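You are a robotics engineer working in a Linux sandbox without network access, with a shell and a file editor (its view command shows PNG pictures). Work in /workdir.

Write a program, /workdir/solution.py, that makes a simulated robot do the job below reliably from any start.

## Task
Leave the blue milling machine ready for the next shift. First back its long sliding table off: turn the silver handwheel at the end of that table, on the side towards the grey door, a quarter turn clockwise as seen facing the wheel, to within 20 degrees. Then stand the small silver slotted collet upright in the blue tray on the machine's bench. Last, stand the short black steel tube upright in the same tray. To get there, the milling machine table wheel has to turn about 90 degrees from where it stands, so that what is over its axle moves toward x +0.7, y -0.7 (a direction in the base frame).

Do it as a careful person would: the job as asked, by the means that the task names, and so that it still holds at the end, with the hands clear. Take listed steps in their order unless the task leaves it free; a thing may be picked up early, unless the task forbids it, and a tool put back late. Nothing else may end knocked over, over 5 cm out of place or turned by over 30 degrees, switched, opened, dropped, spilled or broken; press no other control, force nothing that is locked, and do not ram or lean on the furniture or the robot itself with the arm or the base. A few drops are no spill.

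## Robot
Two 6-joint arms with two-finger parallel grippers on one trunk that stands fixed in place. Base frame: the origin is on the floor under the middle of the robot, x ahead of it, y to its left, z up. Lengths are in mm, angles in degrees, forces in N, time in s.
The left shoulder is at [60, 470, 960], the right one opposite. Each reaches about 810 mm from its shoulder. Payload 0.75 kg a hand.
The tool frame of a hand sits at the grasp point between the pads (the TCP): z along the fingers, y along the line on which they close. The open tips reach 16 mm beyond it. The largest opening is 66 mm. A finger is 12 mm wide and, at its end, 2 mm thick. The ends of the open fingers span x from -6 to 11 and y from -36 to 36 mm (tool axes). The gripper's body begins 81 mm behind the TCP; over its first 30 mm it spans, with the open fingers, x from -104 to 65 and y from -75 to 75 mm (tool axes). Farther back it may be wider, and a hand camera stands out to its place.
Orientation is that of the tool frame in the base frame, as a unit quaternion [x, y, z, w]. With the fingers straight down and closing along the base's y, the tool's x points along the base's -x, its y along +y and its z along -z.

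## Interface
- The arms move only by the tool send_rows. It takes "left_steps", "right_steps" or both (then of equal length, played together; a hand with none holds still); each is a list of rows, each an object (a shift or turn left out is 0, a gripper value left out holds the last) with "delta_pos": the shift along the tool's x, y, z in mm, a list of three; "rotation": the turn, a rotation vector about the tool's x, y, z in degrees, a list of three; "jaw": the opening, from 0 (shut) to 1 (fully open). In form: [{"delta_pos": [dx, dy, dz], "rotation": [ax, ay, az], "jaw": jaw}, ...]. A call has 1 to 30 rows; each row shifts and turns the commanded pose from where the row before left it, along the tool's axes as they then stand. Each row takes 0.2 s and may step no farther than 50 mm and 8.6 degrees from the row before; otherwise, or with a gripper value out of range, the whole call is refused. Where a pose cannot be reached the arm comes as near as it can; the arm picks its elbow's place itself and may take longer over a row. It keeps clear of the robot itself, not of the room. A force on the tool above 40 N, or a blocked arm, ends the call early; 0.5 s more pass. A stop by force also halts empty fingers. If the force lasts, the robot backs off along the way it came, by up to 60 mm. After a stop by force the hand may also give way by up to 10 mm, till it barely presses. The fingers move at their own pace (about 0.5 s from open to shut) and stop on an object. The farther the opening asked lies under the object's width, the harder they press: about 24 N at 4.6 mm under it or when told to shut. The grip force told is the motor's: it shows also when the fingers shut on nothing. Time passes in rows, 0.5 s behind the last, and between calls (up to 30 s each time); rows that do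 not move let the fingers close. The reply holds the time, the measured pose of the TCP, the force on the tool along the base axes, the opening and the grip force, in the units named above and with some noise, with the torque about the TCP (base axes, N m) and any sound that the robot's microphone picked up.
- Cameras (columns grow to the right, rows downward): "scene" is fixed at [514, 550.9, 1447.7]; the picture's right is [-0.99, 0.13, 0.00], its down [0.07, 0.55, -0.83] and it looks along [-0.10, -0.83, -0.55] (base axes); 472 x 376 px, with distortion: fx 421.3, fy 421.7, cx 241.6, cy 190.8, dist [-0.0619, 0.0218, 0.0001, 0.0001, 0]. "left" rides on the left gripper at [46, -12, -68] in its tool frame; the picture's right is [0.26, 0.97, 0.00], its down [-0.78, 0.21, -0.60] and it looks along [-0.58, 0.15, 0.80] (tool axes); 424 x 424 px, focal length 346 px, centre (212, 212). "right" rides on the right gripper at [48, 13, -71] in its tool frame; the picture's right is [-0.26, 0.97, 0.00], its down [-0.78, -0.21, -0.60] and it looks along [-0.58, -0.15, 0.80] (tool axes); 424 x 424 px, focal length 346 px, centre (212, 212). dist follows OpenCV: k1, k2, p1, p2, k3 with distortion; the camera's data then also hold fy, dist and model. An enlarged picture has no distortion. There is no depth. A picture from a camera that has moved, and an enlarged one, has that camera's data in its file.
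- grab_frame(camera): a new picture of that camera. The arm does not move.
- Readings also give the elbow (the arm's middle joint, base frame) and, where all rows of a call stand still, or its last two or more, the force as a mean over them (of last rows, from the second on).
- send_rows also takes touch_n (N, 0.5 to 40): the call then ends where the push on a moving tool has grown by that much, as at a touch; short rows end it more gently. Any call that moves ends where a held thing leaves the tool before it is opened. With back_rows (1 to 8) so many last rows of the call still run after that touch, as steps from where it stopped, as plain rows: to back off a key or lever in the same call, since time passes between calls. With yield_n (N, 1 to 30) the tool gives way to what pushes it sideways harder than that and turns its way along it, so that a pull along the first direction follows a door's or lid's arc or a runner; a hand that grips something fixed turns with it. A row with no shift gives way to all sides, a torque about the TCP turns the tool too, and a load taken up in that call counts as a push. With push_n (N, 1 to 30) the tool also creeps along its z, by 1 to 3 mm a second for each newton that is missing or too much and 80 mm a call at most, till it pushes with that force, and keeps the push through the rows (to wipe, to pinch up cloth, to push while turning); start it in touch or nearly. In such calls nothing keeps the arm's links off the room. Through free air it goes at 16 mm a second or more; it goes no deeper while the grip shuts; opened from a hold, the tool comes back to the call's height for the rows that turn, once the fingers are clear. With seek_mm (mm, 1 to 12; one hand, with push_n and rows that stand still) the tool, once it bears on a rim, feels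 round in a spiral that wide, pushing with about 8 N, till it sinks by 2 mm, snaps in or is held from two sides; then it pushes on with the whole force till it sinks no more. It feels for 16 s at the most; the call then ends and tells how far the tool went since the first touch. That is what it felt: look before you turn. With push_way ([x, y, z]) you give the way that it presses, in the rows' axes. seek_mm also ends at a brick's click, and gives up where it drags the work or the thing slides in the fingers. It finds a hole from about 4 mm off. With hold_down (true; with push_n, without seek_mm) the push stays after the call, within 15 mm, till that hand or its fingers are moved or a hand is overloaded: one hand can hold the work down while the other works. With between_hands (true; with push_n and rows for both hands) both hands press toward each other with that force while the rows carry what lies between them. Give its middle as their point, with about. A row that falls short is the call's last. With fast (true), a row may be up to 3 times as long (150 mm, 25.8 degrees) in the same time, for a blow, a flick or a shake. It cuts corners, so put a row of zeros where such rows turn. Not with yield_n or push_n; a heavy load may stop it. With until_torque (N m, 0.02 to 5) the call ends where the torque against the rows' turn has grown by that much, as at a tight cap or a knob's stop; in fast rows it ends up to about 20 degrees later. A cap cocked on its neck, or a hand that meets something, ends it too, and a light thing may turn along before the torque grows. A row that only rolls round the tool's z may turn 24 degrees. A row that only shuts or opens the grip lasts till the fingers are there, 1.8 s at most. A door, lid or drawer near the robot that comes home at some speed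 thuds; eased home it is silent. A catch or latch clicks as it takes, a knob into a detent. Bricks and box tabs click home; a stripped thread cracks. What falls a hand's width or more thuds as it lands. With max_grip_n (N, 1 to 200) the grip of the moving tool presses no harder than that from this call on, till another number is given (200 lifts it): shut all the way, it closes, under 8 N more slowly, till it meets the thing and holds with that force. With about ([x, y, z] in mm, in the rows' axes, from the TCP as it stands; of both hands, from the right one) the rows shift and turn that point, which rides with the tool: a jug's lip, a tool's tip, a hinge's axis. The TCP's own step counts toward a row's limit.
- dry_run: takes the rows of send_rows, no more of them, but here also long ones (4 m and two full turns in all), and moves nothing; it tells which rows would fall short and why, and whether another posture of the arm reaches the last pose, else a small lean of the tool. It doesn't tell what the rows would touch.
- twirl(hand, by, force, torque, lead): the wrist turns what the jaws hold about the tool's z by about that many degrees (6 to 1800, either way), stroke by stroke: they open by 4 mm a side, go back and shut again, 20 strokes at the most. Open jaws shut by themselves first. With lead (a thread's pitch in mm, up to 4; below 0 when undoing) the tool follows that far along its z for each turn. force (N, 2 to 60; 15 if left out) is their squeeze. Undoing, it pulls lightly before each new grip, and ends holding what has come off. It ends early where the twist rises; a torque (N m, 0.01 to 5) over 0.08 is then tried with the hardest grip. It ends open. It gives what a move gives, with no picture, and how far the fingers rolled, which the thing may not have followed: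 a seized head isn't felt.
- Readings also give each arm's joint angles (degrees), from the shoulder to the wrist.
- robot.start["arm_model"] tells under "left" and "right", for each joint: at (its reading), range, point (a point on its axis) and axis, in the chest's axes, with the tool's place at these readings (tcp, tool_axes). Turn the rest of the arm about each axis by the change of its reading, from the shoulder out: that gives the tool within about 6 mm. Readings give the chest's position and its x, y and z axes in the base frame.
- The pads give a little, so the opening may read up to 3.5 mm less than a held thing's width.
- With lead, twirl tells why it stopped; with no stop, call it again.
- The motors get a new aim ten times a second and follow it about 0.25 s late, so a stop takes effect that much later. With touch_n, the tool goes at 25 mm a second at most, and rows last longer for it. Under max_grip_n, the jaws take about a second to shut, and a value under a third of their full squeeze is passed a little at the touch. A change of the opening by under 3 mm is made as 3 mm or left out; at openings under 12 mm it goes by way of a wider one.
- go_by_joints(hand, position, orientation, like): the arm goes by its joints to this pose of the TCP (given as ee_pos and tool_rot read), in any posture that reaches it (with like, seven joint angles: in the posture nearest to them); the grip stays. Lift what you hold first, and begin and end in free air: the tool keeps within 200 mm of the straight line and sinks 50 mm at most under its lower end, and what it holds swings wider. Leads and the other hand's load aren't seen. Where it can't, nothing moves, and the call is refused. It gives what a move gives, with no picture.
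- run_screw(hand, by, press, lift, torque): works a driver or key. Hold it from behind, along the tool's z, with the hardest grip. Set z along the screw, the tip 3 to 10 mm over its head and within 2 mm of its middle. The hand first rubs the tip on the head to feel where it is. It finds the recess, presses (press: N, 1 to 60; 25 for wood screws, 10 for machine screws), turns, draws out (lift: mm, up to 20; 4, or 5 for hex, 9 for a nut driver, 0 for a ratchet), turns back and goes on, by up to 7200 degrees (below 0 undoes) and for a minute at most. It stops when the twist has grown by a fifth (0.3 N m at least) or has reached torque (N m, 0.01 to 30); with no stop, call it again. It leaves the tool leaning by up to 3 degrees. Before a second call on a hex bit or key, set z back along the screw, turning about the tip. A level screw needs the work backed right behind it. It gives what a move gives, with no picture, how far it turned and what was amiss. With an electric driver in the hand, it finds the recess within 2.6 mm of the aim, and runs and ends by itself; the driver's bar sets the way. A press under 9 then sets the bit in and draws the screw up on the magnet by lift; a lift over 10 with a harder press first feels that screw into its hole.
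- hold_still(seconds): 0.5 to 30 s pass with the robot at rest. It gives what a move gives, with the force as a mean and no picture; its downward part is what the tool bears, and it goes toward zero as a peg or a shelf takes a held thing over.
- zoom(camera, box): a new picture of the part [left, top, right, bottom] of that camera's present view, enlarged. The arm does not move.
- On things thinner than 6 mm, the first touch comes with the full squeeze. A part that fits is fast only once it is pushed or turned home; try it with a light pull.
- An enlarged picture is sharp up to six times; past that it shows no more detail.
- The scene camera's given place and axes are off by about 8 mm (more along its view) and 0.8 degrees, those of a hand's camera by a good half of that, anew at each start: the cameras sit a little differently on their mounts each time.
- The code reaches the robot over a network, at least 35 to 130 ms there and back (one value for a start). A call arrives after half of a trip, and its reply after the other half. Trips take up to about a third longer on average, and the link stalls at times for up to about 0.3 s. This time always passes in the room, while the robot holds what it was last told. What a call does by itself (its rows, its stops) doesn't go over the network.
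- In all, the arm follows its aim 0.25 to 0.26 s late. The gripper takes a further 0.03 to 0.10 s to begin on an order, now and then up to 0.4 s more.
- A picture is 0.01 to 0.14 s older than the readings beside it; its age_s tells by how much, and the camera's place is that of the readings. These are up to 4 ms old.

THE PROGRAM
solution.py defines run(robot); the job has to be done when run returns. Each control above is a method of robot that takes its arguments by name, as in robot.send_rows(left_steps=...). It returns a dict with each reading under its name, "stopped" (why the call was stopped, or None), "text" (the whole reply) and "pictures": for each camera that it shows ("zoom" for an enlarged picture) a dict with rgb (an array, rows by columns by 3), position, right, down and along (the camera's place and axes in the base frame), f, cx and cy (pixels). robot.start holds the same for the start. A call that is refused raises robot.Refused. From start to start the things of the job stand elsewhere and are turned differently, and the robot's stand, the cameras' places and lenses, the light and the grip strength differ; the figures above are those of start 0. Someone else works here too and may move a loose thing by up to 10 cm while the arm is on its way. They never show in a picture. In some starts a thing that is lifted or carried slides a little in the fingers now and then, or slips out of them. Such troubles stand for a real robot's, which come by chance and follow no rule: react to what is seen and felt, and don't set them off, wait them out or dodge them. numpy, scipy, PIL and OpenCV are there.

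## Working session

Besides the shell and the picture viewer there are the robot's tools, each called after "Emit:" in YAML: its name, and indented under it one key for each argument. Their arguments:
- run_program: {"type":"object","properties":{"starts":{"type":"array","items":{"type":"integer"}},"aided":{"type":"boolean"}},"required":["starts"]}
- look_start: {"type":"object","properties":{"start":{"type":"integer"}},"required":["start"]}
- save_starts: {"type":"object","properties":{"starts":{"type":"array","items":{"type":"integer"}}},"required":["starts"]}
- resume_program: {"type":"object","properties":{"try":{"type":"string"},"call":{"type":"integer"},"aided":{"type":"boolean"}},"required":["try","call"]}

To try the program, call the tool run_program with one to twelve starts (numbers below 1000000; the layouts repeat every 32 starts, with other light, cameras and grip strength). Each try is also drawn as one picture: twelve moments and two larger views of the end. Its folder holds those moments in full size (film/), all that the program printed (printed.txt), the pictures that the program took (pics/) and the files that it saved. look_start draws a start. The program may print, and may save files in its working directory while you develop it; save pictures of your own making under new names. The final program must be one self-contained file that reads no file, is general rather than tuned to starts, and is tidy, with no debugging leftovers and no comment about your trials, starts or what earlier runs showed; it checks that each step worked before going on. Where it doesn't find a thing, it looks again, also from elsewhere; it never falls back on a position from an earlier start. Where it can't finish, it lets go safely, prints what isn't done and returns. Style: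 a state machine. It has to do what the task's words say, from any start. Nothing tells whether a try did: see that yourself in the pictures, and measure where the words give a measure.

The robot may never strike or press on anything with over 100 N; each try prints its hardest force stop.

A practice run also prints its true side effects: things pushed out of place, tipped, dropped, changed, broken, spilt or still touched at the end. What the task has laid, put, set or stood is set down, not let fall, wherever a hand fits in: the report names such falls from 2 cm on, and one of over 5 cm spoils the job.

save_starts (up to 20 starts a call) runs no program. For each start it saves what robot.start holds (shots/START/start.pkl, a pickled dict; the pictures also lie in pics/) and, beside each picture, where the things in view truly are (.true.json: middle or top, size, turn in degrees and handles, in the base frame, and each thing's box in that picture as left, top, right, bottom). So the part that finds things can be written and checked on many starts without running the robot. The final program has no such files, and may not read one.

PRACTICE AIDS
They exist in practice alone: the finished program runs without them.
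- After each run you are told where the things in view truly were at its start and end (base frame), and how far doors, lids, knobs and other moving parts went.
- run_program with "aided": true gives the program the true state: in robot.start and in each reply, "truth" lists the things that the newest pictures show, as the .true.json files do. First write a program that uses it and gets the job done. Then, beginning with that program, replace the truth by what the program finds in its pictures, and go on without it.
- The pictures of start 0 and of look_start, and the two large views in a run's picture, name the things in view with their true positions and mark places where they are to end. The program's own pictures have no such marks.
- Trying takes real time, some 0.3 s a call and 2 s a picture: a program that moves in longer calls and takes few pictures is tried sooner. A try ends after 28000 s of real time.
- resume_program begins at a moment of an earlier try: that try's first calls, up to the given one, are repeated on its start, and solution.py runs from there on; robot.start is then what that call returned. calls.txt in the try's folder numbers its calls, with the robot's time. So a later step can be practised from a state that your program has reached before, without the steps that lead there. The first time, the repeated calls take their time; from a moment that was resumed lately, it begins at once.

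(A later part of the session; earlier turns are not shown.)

```bash
cd /workdir/dev && wc -l *.py && cat p1_geom.py p2_vision.py
```

```text
   34 bundle.py
   35 dbg.py
   15 e1.py
   45 e2.py
   46 e3.py
   29 e4.py
   29 e5.py
   36 exp_common.py
   24 kin.py
   10 log.py
  123 p1_geom.py
  179 p2_vision.py
  133 p3_models.py
   91 p4_find.py
  242 p5_arm.py
  143 p6_room.py
   89 p7_plan.py
    8 t1.py
   24 t2.py
   30 t3.py
   35 t4.py
   17 t5.py
   20 t6.py
   35 t7.py
   24 t8.py
   22 t9.py
 1518 total
import functools
import itertools
from collections import namedtuple

import cv2
import numpy as np
from scipy.spatial import ConvexHull
from scipy.spatial.transform import Rotation

UP = np.array([0.0, 0.0, 1.0])


# ---------------------------------------------------------------- geometry

def unit(v):
    v = np.asarray(v, float)
    return v / (np.linalg.norm(v, axis=-1, keepdims=True) + 1e-12)


def turn(vector_deg):
    return Rotation.from_rotvec(vector_deg, degrees=True).as_matrix()


def turn_of(matrix):
    return Rotation.from_matrix(matrix).as_rotvec(degrees=True)


def pose(at=(0, 0, 0), axes=np.eye(3)):
    result = np.eye(4)
    result[:3, :3], result[:3, 3] = axes, at
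    return result


def place(frame, points):
    return np.asarray(points, float) @ frame[:3, :3].T + frame[:3, 3]


def poses(places, axes):
    result = np.tile(np.eye(4), (len(places), 1, 1))
    result[:, :3, :3], result[:, :3, 3] = axes, places
    return result


def carried(frames, points):
    """The points placed by each of the frames."""
    return np.einsum("nij,kj->nki", frames[:, :3, :3], points) + frames[:, None, :3, 3]


def inverse(frame):
    return pose(-frame[:3, 3] @ frame[:3, :3], frame[:3, :3].T)


def nudged(frame, shift=(0, 0, 0), spin=(0, 0, 0)):
    """The frame shifted, and turned about its own origin, along the outer axes."""
    return pose(frame[:3, 3] + shift, turn(spin) @ frame[:3, :3])


def heading(v):
    return np.degrees(np.arctan2(v[1], v[0]))


def angle_between(a, b):
    return np.degrees(np.arccos(np.clip(unit(a) @ unit(b), -1, 1)))


def circle(radius, z, count=32):
    a = np.linspace(0, 2 * np.pi, count, endpoint=False)
    return np.c_[radius * np.cos(a), radius * np.sin(a), np.full(count, float(z))]


def rounded_rectangle(half_x, half_y, radius, z):
    a = np.radians([q * 90 + k * 22.5 for q in range(4) for k in range(5)])
    signs = np.repeat([[1, 1], [-1, 1], [-1, -1], [1, -1]], 5, axis=0)
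    xy = signs * [half_x - radius, half_y - radius] + radius * np.c_[np.cos(a), np.sin(a)]
    return np.c_[xy, np.full(len(a), float(z))]


def block(xs, ys, zs, chamfer=0.0):
    corners = np.array(list(itertools.product(xs, ys, zs)), float)
    if not chamfer:
        return corners
    inward = np.sign(corners.mean(0) - corners) * chamfer
    return np.vstack([corners + inward * (1 - np.eye(3)[k]) for k in range(3)])


class Solid:
    """A convex body, given by its corners."""

    def __init__(self, *corners):
        self.corners = np.vstack(corners)
        self.planes = np.unique(ConvexHull(self.corners).equations.round(5), axis=0)

    def distance(self, points):
        """How far the points lie outside (never more than they truly do)."""
        return (points @ self.planes[:, :3].T + self.planes[:, 3]).max(-1)

    def hides(self, points, eye, skin=1.0):
        at_point = points @ self.planes[:, :3].T + self.planes[:, 3] + skin
        at_eye = self.planes[:, :3] @ eye + self.planes[:, 3] + skin
        crossing = at_point / (at_point - at_eye + 1e-9)
        enter = np.where(at_point > 0, np.where(at_eye > 0, 2, crossing), 0).max(1)
        leave = np.where((at_point <= 0) & (at_eye > 0), crossing, 1).min(1)
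        return enter < leave

    def outline(self, eye):
        """The closed chain of corners that bounds the body as seen from the eye."""
        rays = self.corners - eye
        plane = self.planes[np.argmax(self.planes[:, :3] @ eye + self.planes[:, 3]), :3]
        across = unit(np.cross(plane, [0.31, 0.53, 0.79]))
        flat = rays @ np.c_[across, np.cross(plane, across)] / np.maximum(-rays @ plane, 1e-3)[:, None]
        return self.corners[cv2.convexHull(flat.astype(np.float32), returnPoints=False).ravel()]


class Balls:
    """A body made of balls."""

    def __init__(self, centres, radii):
        self.centres, self.radii = centres, radii

    def hides(self, points, eye, skin=1.0):
        rays, offsets = points - eye, self.centres - eye
        share = np.clip(rays @ offsets.T / (rays ** 2).sum(1)[:, None], 0, 1)
        return (np.linalg.norm(offsets - share[..., None] * rays[:, None], axis=-1) < self.radii - skin).any(1)


# ---------------------------------------------------------------- pictures and edge models

DARK, BRIGHT, BLUE, ANY = range(4)      # what the inner side of an edge looks like
DIRECTIONS = 16

Edges = namedtuple("Edges", "points tangents outward kinds")
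Fit = namedtuple("Fit", "pose camera score share")


def chain(corners, kind, spacing, inside, closed=True):
    """Evenly spaced edge samples along a chain of corners; `inside` is a point on its inner side."""
    corners = np.asarray(corners, float)
    if closed:
        corners = np.vstack([corners, corners[:1]])
    steps = np.diff(corners, axis=0)
    ends = np.cumsum(np.linalg.norm(steps, axis=1))
    count = max(int(round(ends[-1] / spacing)), 2)
    along = (np.arange(count) + 0.5) * ends[-1] / count
    k = np.searchsorted(ends, along)
    tangents = unit(steps[k])
    points = corners[k + 1] - tangents * (ends[k] - along)[:, None]
    return Edges(points, tangents, unit(points - inside), np.full(count, kind))


def contour(solid, kind, spacing, eye):
    return chain(solid.outline(eye), kind, spacing, solid.corners.mean(0))


def joined(parts):
    return Edges(*(np.concatenate(field) for field in zip(*parts)))


def only(edges, keep):
    return Edges(*(field[keep] for field in edges))


def in_sight(edges, solids, eye):
    for solid in solids:
        edges = only(edges, ~solid.hides(edges.points, eye))
    return edges


class View:
    """A picture with its camera, able to find and fit edge models.

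    A model is a function from the eye's place in the thing's frame to the edges seen from there.
    `screens` are (frame, solids) pairs that may stand between the camera and a thing;
    `pivot` is the point about which the camera's place is uncertain.
    """

    def __init__(self, picture, camera=None, screens=(), pivot=None):
        self.camera = given_camera(picture) if camera is None else camera
        self.screens = list(screens)
        self.pivot = self.camera[:3, 3] if pivot is None else pivot
        self.f, self.centre = picture["f"], np.array([picture["cx"] - 0.5, picture["cy"] - 0.5])
        self.rgb = picture["rgb"]
        if picture.get("dist") is not None:
            lens = np.array([[self.f, 0, self.centre[0]], [0, self.f, self.centre[1]], [0, 0, 1]])
            real = lens.copy()
            real[1, 1] = picture.get("fy", self.f)
            self.rgb = cv2.undistort(self.rgb, real, np.array(picture["dist"], float), None, lens)
        self.size = np.array(self.rgb.shape[1::-1])
        smooth = cv2.GaussianBlur(self.rgb.astype(np.float32), (0, 0), 0.8)
        self.light = np.log(smooth.mean(2) + 15)
        self.blue = (smooth[..., 2] - smooth[..., 0]) / (smooth.sum(2) + 40)
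        self.slopes = np.dstack([cv2.Sobel(layer, cv2.CV_32F, dx, 1 - dx, scale=gain / 8)
                                 for layer, gain in ((self.light, 1), (self.blue, 2)) for dx in (1, 0)])
        self.maps = {}

    def pixels(self, points, camera=None):
        local = place(inverse(self.camera if camera is None else camera), points)
        return self.centre + self.f * local[..., :2] / np.maximum(local[..., 2:], 1.0)

    def ray(self, pixel):
        return self.camera[:3, :3] @ np.r_[(pixel - self.centre) / self.f, 1]

    def shows(self, pixels, margin=3):
        return ((pixels >= margin) & (pixels < self.size - 1 - margin)).all(-1)

    def project(self, model, frame, camera):
        """The model's edges that the picture can show: points, pixels, normals, kinds and their share."""
        eye = camera[:3, 3]
        edges = model(place(inverse(frame), eye))
        points = place(frame, edges.points)
        pixels = self.pixels(points, camera)
        along = unit(self.pixels(points + edges.tangents @ frame[:3, :3].T * 0.2, camera) - pixels)
        out = self.pixels(points + edges.outward @ frame[:3, :3].T * 0.2, camera) - pixels
        normals = np.c_[along[:, 1], -along[:, 0]]
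        normals *= np.where((normals * out).sum(1) < 0, -1, 1)[:, None]
        keep = self.shows(pixels) & ((points - eye) @ camera[:3, 2] > 20)
        for where, solids in self.screens:
            local = inverse(where)
            for solid in solids:
                keep[keep] = ~solid.hides(place(local, points[keep]), place(local, eye), skin=0)
        return points[keep], pixels[keep], normals[keep], edges.kinds[keep], keep.sum() / max(len(keep), 1)

    @staticmethod
    def response(slopes, normals, kinds):
        """The slope across an edge, in the sense that its kind expects, and how well its direction agrees."""
        light = slopes[..., 0] * normals[..., 0] + slopes[..., 1] * normals[..., 1]
        blue = slopes[..., 2] * normals[..., 0] + slopes[..., 3] * normals[..., 1]
        across = np.choose(kinds, [light, -light, -blue, np.hypot(light, blue)])
        light, blue = np.hypot(slopes[..., 0], slopes[..., 1]), np.hypot(slopes[..., 2], slopes[..., 3])
        whole = np.choose(kinds, [light, light, blue, np.hypot(light, blue)])
        across = np.maximum(across, 0)
        return across, (across / (whole + 1e-6)) ** 6 * across / (across + 0.025)

    def evidence(self, kind, direction, pad):
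        key = kind, direction % (DIRECTIONS // 2 if kind == ANY else DIRECTIONS), pad
        if key not in self.maps:
            a = direction * 2 * np.pi / DIRECTIONS
            agreement = self.response(self.slopes, np.float32([np.cos(a), np.sin(a)]), kind)[1]
            spread = cv2.dilate(agreement, np.ones((3, 3), np.uint8))
            self.maps[key] = np.pad(cv2.blur(spread, (3, 3)), pad)
        return self.maps[key]

    def scan(self, model, frame, reach, least_share=0.3):
        """Slides the model's image by up to `reach` pixels; gives the best score and its shift."""
        _, pixels, normals, kinds, share = self.project(model, frame, self.camera)
        if share < least_share or len(pixels) < 12:
            return 0.0, np.zeros(2)
        pad = 128
        reach = int(min(reach, pad))
        directions = np.round(np.arctan2(normals[:, 1], normals[:, 0]) * DIRECTIONS / (2 * np.pi)).astype(int)
        total = np.zeros((2 * reach + 1,) * 2, np.float32)
        for (u, v), kind, direction in zip(np.round(pixels).astype(int) + pad - reach, kinds, directions):
            total += self.evidence(kind, direction, pad)[v:v + 2 * reach + 1, u:u + 2 * reach + 1]
        _, best, _, at = cv2.minMaxLoc(total)
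        return best / len(pixels) * share ** 0.25, np.array(at, float) - reach

    def fit(self, model, frame, thing_sd, camera_sd=(0,) * 6, shift=None, reaches=(6, 4, 3, 3, 2, 2)):
        """Moves the thing and the camera, within their (mm, degree) uncertainties, onto the picture's edges."""
        sd = np.r_[thing_sd, camera_sd].astype(float)
        state, camera, current, quality = np.zeros(12), self.camera, frame, np.zeros(0)
        for reach in ((0,) if shift is not None else ()) + tuple(reaches):
            points, pixels, normals, kinds, share = self.project(model, current, camera)
            if len(points) < 10:
                return Fit(frame, self.camera, 0.0, 0.0)
            if reach:
                gaps, quality = self.nearest_edges(pixels, normals, kinds, reach)
            else:
                gaps, quality = normals @ shift, np.ones(len(points))
            local = place(inverse(camera), points)
            pull = np.c_[normals, -(normals * local[:, :2]).sum(1) / local[:, 2]] * self.f / local[:, 2:]
            pull = pull @ camera[:3, :3].T
            jacobian = np.c_[pull, np.radians(np.cross(points - current[:3, 3], pull)),
                             -pull, -np.radians(np.cross(points - self.pivot, pull))] * sd
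            step, tolerance = np.zeros(12), max(reach / 3, 0.7) if reach else 3.0
            for k in range(5):
                miss = (gaps - jacobian @ step) / tolerance * (k > 0 and reach > 0)
                weights = quality / (1 + miss ** 2 / 2) ** 2 / tolerance ** 2 * min(1, 40 / len(points))
                step = np.linalg.solve(jacobian.T @ (jacobian * weights[:, None]) + np.eye(12),
                                       jacobian.T @ (gaps * weights) - state)
            state += step
            change = state * sd
            current = nudged(frame, change[:3], change[3:6])
            camera = pose(self.pivot + change[6:9], turn(change[9:])) @ pose(-self.pivot) @ self.camera
        agreement = quality * (np.abs(gaps - jacobian @ step) < 1.5)
        return Fit(current, camera, float(agreement.mean()), share)

    def nearest_edges(self, pixels, normals, kinds, reach):
        offsets = np.arange(-reach - 0.5, reach + 0.75, 0.5)
        spots = (pixels[:, None] + offsets[:, None] * normals[:, None]).astype(np.float32)
        slopes = cv2.remap(self.slopes, spots[..., 0], spots[..., 1], cv2.INTER_LINEAR)
        across, agreement = self.response(slopes, normals[:, None], kinds[:, None])
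        before, middle, after = across[:, :-2], across[:, 1:-1], across[:, 2:]
        merit = agreement[:, 1:-1] * ((middle >= before) & (middle > after))
        k = np.argmax(merit * (1 - 0.4 * (offsets[1:-1] / reach) ** 2), axis=1)
        i = np.arange(len(k))
        bend = np.minimum(before[i, k] - 2 * middle[i, k] + after[i, k], -1e-6)
        between = np.clip((before[i, k] - after[i, k]) / (2 * bend), -1, 1)
        return offsets[k + 1] + 0.5 * between, merit[i, k]


def given_camera(picture):
    axes = np.c_[picture["right"], picture["down"], picture["along"]]
    return pose(picture["position"], Rotation.from_matrix(axes).as_matrix())
```

```bash
cd /workdir/dev && cat p3_models.py p4_find.py
```

```text
# ---------------------------------------------------------------- the mill, its bench and the loose things
# The mill's frame: on the floor under the wheel's hub, y along the axle into the table, z up.

BENCH_Z = 850.0
BENCH_END = ((-518.0, 40.0), (-46.0, 330.0))        # the part of the bench top that faces the robot
HUB = pose((0, 0, 1050), turn([90, 0, 0]))          # the wheel's frame: z out of its face, y up
CRANK_ARM, CRANK_RADIUS, CRANK_END = 46.0, 10.3, 78.0

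FOOT = Solid(block((-419, 19), (160, 260), (852, 905), 10))
BASE = Solid(block((-458, 60), (246, 560), (852, 945), 10))
COLUMN = Solid(block((-440, -270), (329, 470), (900, 1700), 9))
BELLOWS = Solid(block((-275, -90), (310, 520), (945, 1000)))
TABLE = Solid(block((-90, 100), (71, 724), (1019, 1079)))
BRACKET = Solid(block((-81, 91), (44, 70), (1020, 1069), 5))
CABINET = Solid(block((-148, 48), (200, 305), (1305, 1560)))
WHEEL = Solid(place(HUB, np.vstack([circle(53.5, -7), circle(57.2, -3), circle(57.2, 5), circle(53.5, 9)])))
MILL_SOLIDS = (FOOT, BASE, COLUMN, BELLOWS, TABLE, BRACKET, CABINET, WHEEL)
CRANK = Solid(circle(7.5, 12, 20), circle(CRANK_RADIUS, CRANK_END, 20))
CABLE = np.array([(-113, 228, 1305), (-126, 209, 1223), (-148, 180, 1156), (-170, 147, 1089), (-191, 128, 1020),
                  (-214, 115, 961), (-245, 106, 912), (-288, 108, 872), (-332, 122, 857), (-382, 142, 856),
                  (-431, 167, 857), (-490, 194, 863), (-525, 200, 858)], float)
CABLE_RADIUS = 7.0

TRAY_HALF, TRAY_HEIGHT, TRAY_WALL, TRAY_FLOOR = np.array([80.0, 50.0]), 39.5, 3.0, 4.5
TRAY = Solid(rounded_rectangle(*TRAY_HALF, 11, 3), rounded_rectangle(*TRAY_HALF, 11, TRAY_HEIGHT))
TRAY_WALLS = [Solid(block((k * 77, k * 80), (-48, 48), (0, TRAY_HEIGHT))) for k in (1, -1)] + \
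             [Solid(block((-78, 78), (k * 47, k * 50), (0, TRAY_HEIGHT))) for k in (1, -1)]
COLLET_BODY = Solid(circle(12.1, 17, 24), circle(12.1, -2, 24), circle(8.8, -17, 24))
TUBE_BODY = Solid(circle(15.1, 30), circle(15.1, -30))


def dark_line(start, end, facing, width, spacing):
    start, end = np.array(start, float), np.array(end, float)
    side = unit(np.cross(end - start, facing)) * width / 2
    return joined([chain([start + s, end + s], DARK, spacing, (start + end) / 2, closed=False) for s in (side, -side)])


GROOVES = joined([dark_line((x, -25, BENCH_Z), (x, 150, BENCH_Z), UP, 3.4, 10) for x in -375.3 + 143.8 * np.arange(4)]
                 + [dark_line((-515, -29.8, BENCH_Z), (190, -29.8, BENCH_Z), UP, 3.4, 15)])
WHEEL_FACE = joined([chain(place(HUB, circle(40, 1.5)), DARK, 9, HUB[:3, 3]),
                     chain(place(HUB, circle(5.6, 10)), DARK, 4, HUB[:3, 3])])


def table_end_edges(eye):
    parts = [contour(WHEEL, ANY, 7, eye), contour(BRACKET, BLUE, 9, eye), contour(TABLE, ANY, 15, eye)]
    edges = in_sight(only(joined(parts), joined(parts).points[:, 1] < 250), (WHEEL, BRACKET, TABLE), eye)
    return joined([edges, WHEEL_FACE]) if unit(eye - HUB[:3, 3])[1] < -0.3 else edges


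def mill_edges(eye):
    parts = [GROOVES] + [contour(solid, BLUE, 12, eye) for solid in (FOOT, BASE, COLUMN)]
    return joined([in_sight(joined(parts), MILL_SOLIDS, eye), table_end_edges(eye)])


def crank_frame(angle):
    """The crank's frame on the mill, at an angle counted anticlockwise as seen facing the wheel."""
    return HUB @ pose(axes=turn([0, 0, angle])) @ pose((CRANK_ARM, 0, 0))


def crank_edges(eye):
    edges = contour(CRANK, ANY, 3, eye)
    edges = only(edges, edges.points[:, 2] > 14)
    if eye[2] > CRANK_END + 30:
        edges = joined([edges, chain(circle(CRANK_RADIUS - 0.5, CRANK_END), ANY, 4, (0, 0, CRANK_END))])
    return edges


TRAY_INNER_RIM = chain(rounded_rectangle(*(TRAY_HALF - TRAY_WALL), 8, TRAY_HEIGHT), DARK, 8, UP * TRAY_HEIGHT)
TRAY_OUTER_RIM = chain(rounded_rectangle(*TRAY_HALF, 11, TRAY_HEIGHT), BRIGHT, 8, UP * TRAY_HEIGHT)


def tray_edges(eye):
    near = (np.cross(TRAY_OUTER_RIM.tangents, UP) * (eye - TRAY_OUTER_RIM.points)).sum(1) > 0
    return joined([contour(TRAY, BLUE, 4, eye), TRAY_INNER_RIM, only(TRAY_OUTER_RIM, near)])


SLOT_SIDES = circle(1, 0, 6)
COLLET_FACE = joined([chain(circle(2.4, 17), DARK, 1.5, UP * 17)]
                     + [dark_line(side * 3.5 + UP * 17, side * 11.5 + UP * 17, UP, 1.1, 2.7) for side in SLOT_SIDES])
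COLLET_SLOTS = [dark_line(side * 12.2 + UP * 17, side * 12.2 - UP * 8, side, 1.1, 3.5) for side in SLOT_SIDES]
COLLET_RIM = chain(circle(12.1, 17), ANY, 2.5, UP * 17)
COLLET_FOOT = chain(circle(8.8, -17), ANY, 2.5, UP * -17)
TUBE_BORE = chain(circle(9, 30), DARK, 3, UP * 30)
TUBE_RIM = chain(circle(15.1, 30), BRIGHT, 4, UP * 30)


def near_side(rim, eye):
    return only(rim, (rim.outward * (eye - rim.points)).sum(1) > 0)


def collet_edges(eye):
    parts = [contour(COLLET_BODY, ANY, 2, eye)]
    if unit(eye - UP * 17)[2] > 0.2:
        parts += [COLLET_FACE, near_side(COLLET_RIM, eye)]
    if unit(eye + UP * 17)[2] < -0.2:
        parts.append(near_side(COLLET_FOOT, eye))
    return joined(parts + [slot for side, slot in zip(SLOT_SIDES, COLLET_SLOTS) if unit(eye - side * 12) @ side > 0.3])


def tube_edges(eye):
    parts = [contour(TUBE_BODY, DARK, 2.5, eye)]
    for end in (1, -1):
        if unit(eye * [1, 1, end] - UP * 30)[2] > 0.2:
            face = joined([TUBE_BORE, near_side(TUBE_RIM, eye)])
            parts.append(face._replace(points=face.points * [1, 1, end]))
    return joined(parts)


# A thing's frame lies in its middle, with z toward its top. It is gripped at the height `hold` in that frame.
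# `spins` are the turns about z that look different; `ends` are the turns about x that leave it the same.
Thing = namedtuple("Thing", "name radius height hold body edges spins ends")
COLLET = Thing("collet", 12.0, 34.0, 8.0, COLLET_BODY, collet_edges, (0, 12, 24, 36, 48), (0,))
TUBE = Thing("tube", 16.0, 60.0, 12.0, TUBE_BODY, tube_edges, (0,), (0, 180))


def fingers(opening, padding=0.0):
    """The two fingers in the tool's frame."""
    tip = block((-2 - padding, 8 + padding), (-0.4 - padding, 1.2 + padding), (15 + padding,))
    root = np.array([(-21, 4.7, -40), (19.4, 4.7, -40), (19.4, 24.6, -40), (-21, 15, -40)])
    if padding:
        root = np.vstack([block((-27, 27), (3.5, 28), (-44,)), block((-30, 30), (5, 30), (-64,))])
    return [Solid((np.vstack([tip, root]) + [0, opening / 2, 0]) * [1, k, 1]) for k in (1, -1)]


def finger_edges(opening):
    solids = fingers(opening)

    def model(eye):
        edges = joined([contour(solid, DARK, 1.0, eye) for solid in solids])
        return only(edges, edges.points[:, 2] > -20)
    return model


# ---------------------------------------------------------------- finding things in a picture

SCENE_CAMERA_SD = (8, 8, 8, 0.8, 0.8, 0.8)


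def slid(view, frame, shift):
    """The frame moved level so that its origin's image moves by the shift."""
    eye, ray = view.camera[:3, 3], view.ray(view.pixels(frame[:3, 3]) + shift)
    if abs(ray[2]) < 0.1:
        return frame
    return pose(eye + ray * (frame[2, 3] - eye[2]) / ray[2], frame[:3, :3])


def pixels_per_mm(view, point):
    return view.f / np.linalg.norm(point - view.camera[:3, 3])


def best_apart(scored, count, distance, angle=360.0):
    """The best of (score, frame) pairs, leaving out those that repeat a better one."""
    chosen = []
    for score, frame in sorted(scored, key=lambda pair: -pair[0]):
        if score > 0 and all(np.linalg.norm(frame[:3, 3] - other[:3, 3]) > distance
                             or np.linalg.norm(turn_of(frame[:3, :3].T @ other[:3, :3])) > angle for other in chosen):
            chosen.append(frame)
            if len(chosen) == count:
                break
    return chosen


def search(view, model, guesses, reach, thing_sd, keep=6, angle=360.0, least_share=0.45):
    """Scans within `reach` mm of each guess, fits the most promising and gives the best fit, or None."""
    scored = []
    for guess in guesses:
        if view.shows(view.pixels(guess[:3, 3]), -reach * pixels_per_mm(view, guess[:3, 3])):
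            score, shift = view.scan(model, guess, reach * pixels_per_mm(view, guess[:3, 3]), least_share)
            scored.append((score, slid(view, guess, shift)))
    fits = []
    for frame in best_apart(scored, keep, 8, angle):
        _, shift = view.scan(model, frame, 8, least_share)
        fits.append(view.fit(model, frame, thing_sd, shift=shift))
    return max((fit for fit in fits if fit.share >= least_share), key=lambda fit: fit.score, default=None)


def find_mill(view, shoulders):
    """The mill's pose, searched wherever an arm could reach both its wheel and its bench."""
    scored = []
    to_hub = pose(UP * HUB[2, 3])
    for x, y in itertools.product(range(200, 1100, 80), range(-1000, 1001, 80)):
        hub = np.array([x, y, HUB[2, 3]])
        if not view.shows(view.pixels(hub), -20) or min(np.linalg.norm(hub - s) for s in shoulders) > 950:
            continue
        for yaw in range(0, 360, 10):
            mill = pose((x, y, 0), turn([0, 0, yaw]))
            if min(np.linalg.norm(place(mill, (-350, 60, BENCH_Z)) - s) for s in shoulders) < 800 \
                    and place(mill, (-100, 400, 0))[0] > 300:
                score, shift = view.scan(table_end_edges, mill, 50 * pixels_per_mm(view, hub))
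                scored.append((score, slid(view, mill @ to_hub, shift) @ inverse(to_hub)))
    rescored = []
    for mill in best_apart(scored, 16, 30, 12):
        for yaw in range(-8, 9, 2):
            guess = nudged(mill, spin=(0, 0, yaw))
            score, shift = view.scan(mill_edges, guess, 10, 0.15)
            rescored.append((score, slid(view, guess @ to_hub, shift) @ inverse(to_hub)))
    fits = [view.fit(mill_edges, mill, (30, 30, 0, 0, 0, 3), SCENE_CAMERA_SD, reaches=(8, 6, 5, 4, 3, 3, 2, 2))
            for mill in best_apart(rescored, 6, 10, 1.5)]
    return max(fits, key=lambda fit: fit.score, default=None)


def bench_spots(step):
    """Places on the free top of the bench's end, in the mill's frame."""
    (x0, x1), (y0, y1) = BENCH_END
    spots = np.array(list(itertools.product(np.arange(x0 + step / 2, x1, step),
                                            np.arange(y0 + step / 2, y1, step), [BENCH_Z])))
    return spots[np.minimum(FOOT.distance(spots + UP * 20), BASE.distance(spots + UP * 20)) > -step / 2]


def find_tray(view, mill):
    guesses = [mill @ pose(spot, turn([0, 0, yaw])) for spot in bench_spots(70) if spot[1] < 160
               for yaw in range(0, 180, 6)]
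    return search(view, tray_edges, guesses, 45, (15, 15, 1, 0.5, 0.5, 5), angle=4, least_share=0.3)


def standing(thing, foot):
    return [pose(foot + UP * thing.height / 2, turn([0, 0, spin])) for spin in thing.spins]


def find_standing(view, thing, feet, reach):
    guesses = [frame for foot in feet for frame in standing(thing, foot)]
    return search(view, thing.edges, guesses, reach, (10, 10, 2, 1, 1, 10), angle=10)
```

```bash
cd /workdir/dev && cat p5_arm.py
```

```text
# ---------------------------------------------------------------- the arms
# Joints: swing about the upright, rise of the upper arm, elbow (0 is straight), forearm twist, wrist bend, roll.

FULL_OPENING = 66.0
PAD = np.array([2.5, 0.0, 4.0])         # where a thing's axis should cross between the pads, in the tool's frame
JOINT_RANGE = np.array([(-110, 14, 18, -150, 14, -160), (110, 135, 150, 150, 118, 160)], float)
JOINT_LAG = np.array([(0.1, -0.1, -0.7, -1.2, -0.4, 0.4),       # command minus reading of a joint that falls
                      (0.4, 2.2, 0.1, -0.9, 0.05, 0.7)])        # and of one that grows
JOINT_GIVE = np.array([1.0, 1.0, 1.0, 3.0, 3.0, 3.0])           # how soft the joints are against each other


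class Setback(Exception):
    """A step did not work; the state machine decides how to go on."""


def aim(azimuth, pitch, roll=0.0):
    """Tool axes: fingers straight down at pitch 0, level toward the azimuth at pitch 90."""
    return turn([0, 0, azimuth]) @ turn([0, 180 - pitch, 0]) @ turn([0, 0, roll])


def tool_at(point, axes):
    return pose(point - axes @ PAD, axes)


def backed(tool, distance):
    return tool @ pose(UP * -distance)


def raised(frame, height):
    return pose(UP * height) @ frame


def link_axes(swing, slope):
    """Axes of a link with z along it, for arrays of its swing and of its slope above the level."""
    return turn(np.outer(swing, UP)) @ turn(np.outer(90 - slope, (0, 1, 0)))


@functools.cache
def hand_balls(side, opening):
    """The hand as balls (x, y, z, radius) in the tool's frame."""
    camera_y = 14 if side == "right" else -14
    balls = [(54, camera_y, -80, 15), (38, camera_y, -88, 12), (-82, 7, -121, 25), (-82, -7, -121, 25),
             (-48, 0, -125, 16), (-18, 0, -90, 22), (18, 0, -90, 22), (0, 0, -122, 33), (0, 0, -160, 37),
             (0, 0, -200, 38)] + [(0, y, -82, 21) for y in (-60, -35, 35, 60)]
    for back, k, edge in itertools.product((2, 12, 25, 40, 57, 72), (1, -1), (1, -1)):
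        radius = max(0.8 + 0.165 * back, 2.5)
        half_width = 5 + 0.3 * min(back, 62) - 0.7 * radius
        balls.append((3 - 0.06 * back + edge * half_width, k * (opening / 2 + 0.8 + 0.25 * back), 15 - back, radius))
    return np.array(balls, float)


class Arm:
    """One arm. Tool poses given to it and taken from it are true ones: the readings corrected by what was seen."""

    def __init__(self, robot, side):
        start = robot.start
        self.robot, self.side = robot, side
        points = np.array(start["arm_model"][side]["point"])
        self.shoulder = points[1] + start["chest position"]
        self.upper, self.fore = np.linalg.norm(points[3] - points[1]), np.linalg.norm(points[5] - points[3])
        self.hand = np.linalg.norm(start["arm_model"][side]["tcp"] - points[5])
        self.take_readings(start)
        self.command, self.lag = self.reading, JOINT_LAG.copy()
        self.given_mount = inverse(self.reading) @ given_camera(start["pictures"][side])
        self.mount, self.mount_score = self.given_mount, 0.0
        self.error = np.eye(4)

    def take_readings(self, reply):
        axes = Rotation.from_quat(reply[self.side + "_tool_rot"]).as_matrix()
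        self.reading = pose(reply[self.side + "_ee_pos"], axes)
        self.opening = reply[self.side + "_opening"]

    @property
    def tool(self):
        return self.reading @ self.error

    @property
    def posture(self):
        return self.solve(self.reading)[0]

    def azimuth(self, point):
        return heading(point - self.shoulder)

    def solve(self, readings):
        readings = np.reshape(readings, (-1, 4, 4))
        span = readings[:, :3, 3] - self.hand * readings[:, :3, 2] - self.shoulder
        length = np.linalg.norm(span, axis=1)
        spread = (self.upper ** 2 + length ** 2 - self.fore ** 2) / (2 * self.upper * length)
        fold = (length ** 2 - self.upper ** 2 - self.fore ** 2) / (2 * self.upper * self.fore)
        swing, rise, elbow = np.degrees([np.arctan2(span[:, 1], span[:, 0]),
                                         np.arcsin(span[:, 2] / length) + np.arccos(np.clip(spread, -1, 1)),
                                         np.arccos(np.clip(fold, -1, 1))])
        wrist = link_axes(swing, rise - elbow).transpose(0, 2, 1) @ readings[:, :3, :3]
        return np.c_[swing, rise, elbow, np.degrees(np.c_[np.arctan2(wrist[:, 1, 2], wrist[:, 0, 2]),
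                                                          np.arccos(np.clip(wrist[:, 2, 2], -1, 1)),
                                                          np.arctan2(wrist[:, 2, 1], -wrist[:, 2, 0])])]

    def joints(self, tools):
        return self.solve(np.asarray(tools) @ inverse(self.error))

    def forward(self, joints):
        """Readings, elbows and wrists for an array of joint angles."""
        swing, rise, elbow, twist, bend, roll = np.reshape(joints, (-1, 6)).T
        forearm = link_axes(swing, rise - elbow)
        axes = forearm @ link_axes(twist, 90 - bend) @ turn(np.outer(roll, UP))
        elbows = self.shoulder + self.upper * link_axes(swing, rise)[:, :, 2]
        wrists = elbows + self.fore * forearm[:, :, 2]
        return poses(wrists + self.hand * axes[:, :, 2], axes), elbows, wrists

    def strain(self, joints):
        """How awkward each posture is: high with a straight elbow or wrist, infinite out of range."""
        _, rise, elbow, twist, bend, roll = joints.T
        strain = (34 / (elbow + 1)) ** 3 + (18 / (bend + 1)) ** 3 + (twist / 130) ** 2 + (roll / 150) ** 4
        out = self.upper * np.cos(np.radians(rise)) + self.fore * np.cos(np.radians(rise - elbow))
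        possible = ((joints > JOINT_RANGE[0]) & (joints < JOINT_RANGE[1])).all(1) & (out > 120)
        return np.where(possible, strain + 3 * np.maximum(1 - out / 230, 0), np.inf)

    def balls(self, joints, opening):
        """True tool poses, and centres and radii of balls that cover the hand and the links, for each posture."""
        readings, elbows, wrists = self.forward(joints)
        tools, hand = readings @ self.error, hand_balls(self.side, round(opening))
        links = [elbows + (wrists - elbows) * k / 6 for k in range(6)]
        links += [self.shoulder + (elbows - self.shoulder) * k / 4 for k in range(4)]
        centres = np.concatenate([carried(tools, hand[:, :3]), np.stack(links, axis=1)], axis=1)
        return tools, centres, np.r_[hand[:, 3], np.full(len(links), 38.0)]

    def body(self):
        _, centres, radii = self.balls(self.posture, self.opening)
        return Balls(centres[0], radii)

    def swing(self, start, end, spacing=22.0, degrees=5.5):
        """Postures from one posture to another, with every joint moving evenly."""
        tools = self.forward(np.linspace(start, end, 5))[0]
        length = np.linalg.norm(np.diff(tools[:, :3, 3], axis=0), axis=1).max() * 4
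        angle = np.linalg.norm(turn_of(tools[1:, :3, :3] @ tools[:-1, :3, :3].transpose(0, 2, 1)), axis=1).max() * 4
        count = int(max(length / spacing, angle / degrees, np.abs(end - start).max() / degrees / 1.5)) + 1
        return np.linspace(start, end, count + 1)[1:]

    def straight(self, goal, spacing):
        """Postures that take the tool to the goal on a straight line."""
        start = self.tool
        shift, twist = (goal - start)[:3, 3], turn_of(goal[:3, :3] @ start[:3, :3].T)
        count = int(max(np.linalg.norm(shift) / spacing, np.linalg.norm(twist) / 3)) + 1
        share = np.arange(1, count + 1)[:, None] / count
        return self.joints(poses(start[:3, 3] + share * shift, turn(share * twist) @ start[:3, :3]))

    def send(self, rows, **options):
        reply = self.robot.send_rows(**{self.side + "_steps": rows}, **options)
        self.take_readings(reply)
        return reply

    def play(self, path, push=0.0, learn=True):
        """Takes the joints along the path, leading each by its lag. Gives why it ended early, or None."""
        last = self.solve(self.command)[0]
        lead, leads, commands = last - self.posture, [], []
        for step, joints, extra in zip(np.diff(path, axis=0, prepend=[self.posture]), path,
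                                       np.broadcast_to(push, np.shape(path))):
            lead = np.clip(lead + 12 * step, *self.lag)
            leads.append(lead)
            commands += list(self.swing(last, joints + lead + extra, 42, 8))
            last = commands[-1]
        commands = self.forward(commands + [last])[0]
        for first in range(0, len(commands), 30):
            rows = []
            for command in commands[first:first + 30]:
                step = inverse(self.command) @ command
                rows.append({"delta_pos": step[:3, 3].tolist(), "rotation": turn_of(step[:3, :3]).tolist()})
                self.command = command
            reply = self.send(rows)
            if reply["stopped"]:
                self.command = self.reading
                return reply["stopped"]
            if "short by" in reply["text"]:
                nearest = np.argmin(np.linalg.norm(path - self.posture, axis=1))
                self.command = self.forward(self.posture + leads[nearest])[0][0]
                return "out of reach"
        if learn:
            miss = np.clip(path[-1] - self.posture, -1, 1)
            dragged = np.abs(self.lag - lead) < 0.02
            self.lag += np.where(dragged, 0.7, 0.4) * miss * dragged.any(0)
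            self.lag[1] = np.maximum(self.lag[1], self.lag[0] + 0.1)
        return None

    def glide(self, goal, spacing=9.0, learn=True):
        path = self.straight(goal, spacing)
        if path[:, 2].min() < 8 or np.abs(np.diff(path, axis=0, prepend=[self.posture])).max() > 45:
            raise Setback("the %s arm cannot go there on a straight line" % self.side)
        return self.play(path, learn=learn)

    def miss(self, goal):
        return np.linalg.norm((self.tool - goal)[:3, 3])

    def settle(self, goal, tolerance=2.5, spacing=9.0):
        """Goes straight to the goal and corrects until the tool is there."""
        for _ in range(4):
            if self.miss(goal) < tolerance:
                return
            self.glide(goal, spacing)
        if self.miss(goal) > tolerance + 6:
            raise Setback("the %s hand stays %.0f mm from its aim" % (self.side, self.miss(goal)))

    def relax(self):
        """Takes the push out of the joints, so that friction alone holds them."""
        lead = self.solve(self.command)[0] - self.posture
        self.play([self.posture], push=self.lag.mean(0) - np.clip(lead, *self.lag), learn=False)

    def leaning(self, joints, direction):
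        """The lead of the joints that pushes the tool along the direction, for each mm that it would give."""
        tips = self.forward(np.vstack([joints, joints + 0.1 * np.eye(6)]))[0][:, :3, 3]
        leverage = (tips[1:] - tips[0]) @ direction / 0.1
        return JOINT_GIVE * leverage / (JOINT_GIVE @ leverage ** 2)

    def set_jaws(self, opening, squeeze=200):
        rows = [{"jaw": float(np.clip(opening / FULL_OPENING, 0, 1))}] + [{"delta_pos": [0, 0, 0]}] * 2
        if self.send(rows, max_grip_n=squeeze)["stopped"]:
            self.command = self.reading

    def picture(self):
        return self.robot.grab_frame(camera=self.side)["pictures"][self.side]

    def view(self, picture):
        """The picture as a view from where the camera truly is."""
        self.reading = given_camera(picture) @ inverse(self.given_mount)
        if self.mount_score < 0.7 and self.opening > 60:
            self.calibrate_mount(picture)
        return View(picture, self.tool @ self.mount, [(self.tool, fingers(self.opening, 1.5))], self.tool[:3, 3])

    def adopt(self, camera):
        """Learns the hand's error from where its camera was found to be."""
        self.error = inverse(self.reading) @ camera @ inverse(self.mount)

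    def calibrate_mount(self, picture):
        """Finds how the camera sits on the hand from where it sees the fingertips."""
        view, model = View(picture, self.given_mount), finger_edges(self.opening)
        guesses = [pose(self.given_mount[:3, 2] * depth) for depth in np.arange(-12, 12.1, 0.5)]
        (_, shift), guess = max(((view.scan(model, guess, 50), guess) for guess in guesses), key=lambda s: s[0][0])
        guess = nudged(guess, self.given_mount[:3, :2] @ shift / pixels_per_mm(view, UP * 10))
        fit = view.fit(model, guess, (3, 3, 3, 0.5, 0.5, 0.5), reaches=(8, 6, 4, 3, 2, 2))
        if fit.score > max(self.mount_score, 0.5):
            self.mount, self.mount_score = inverse(fit.pose) @ self.given_mount, fit.score
```

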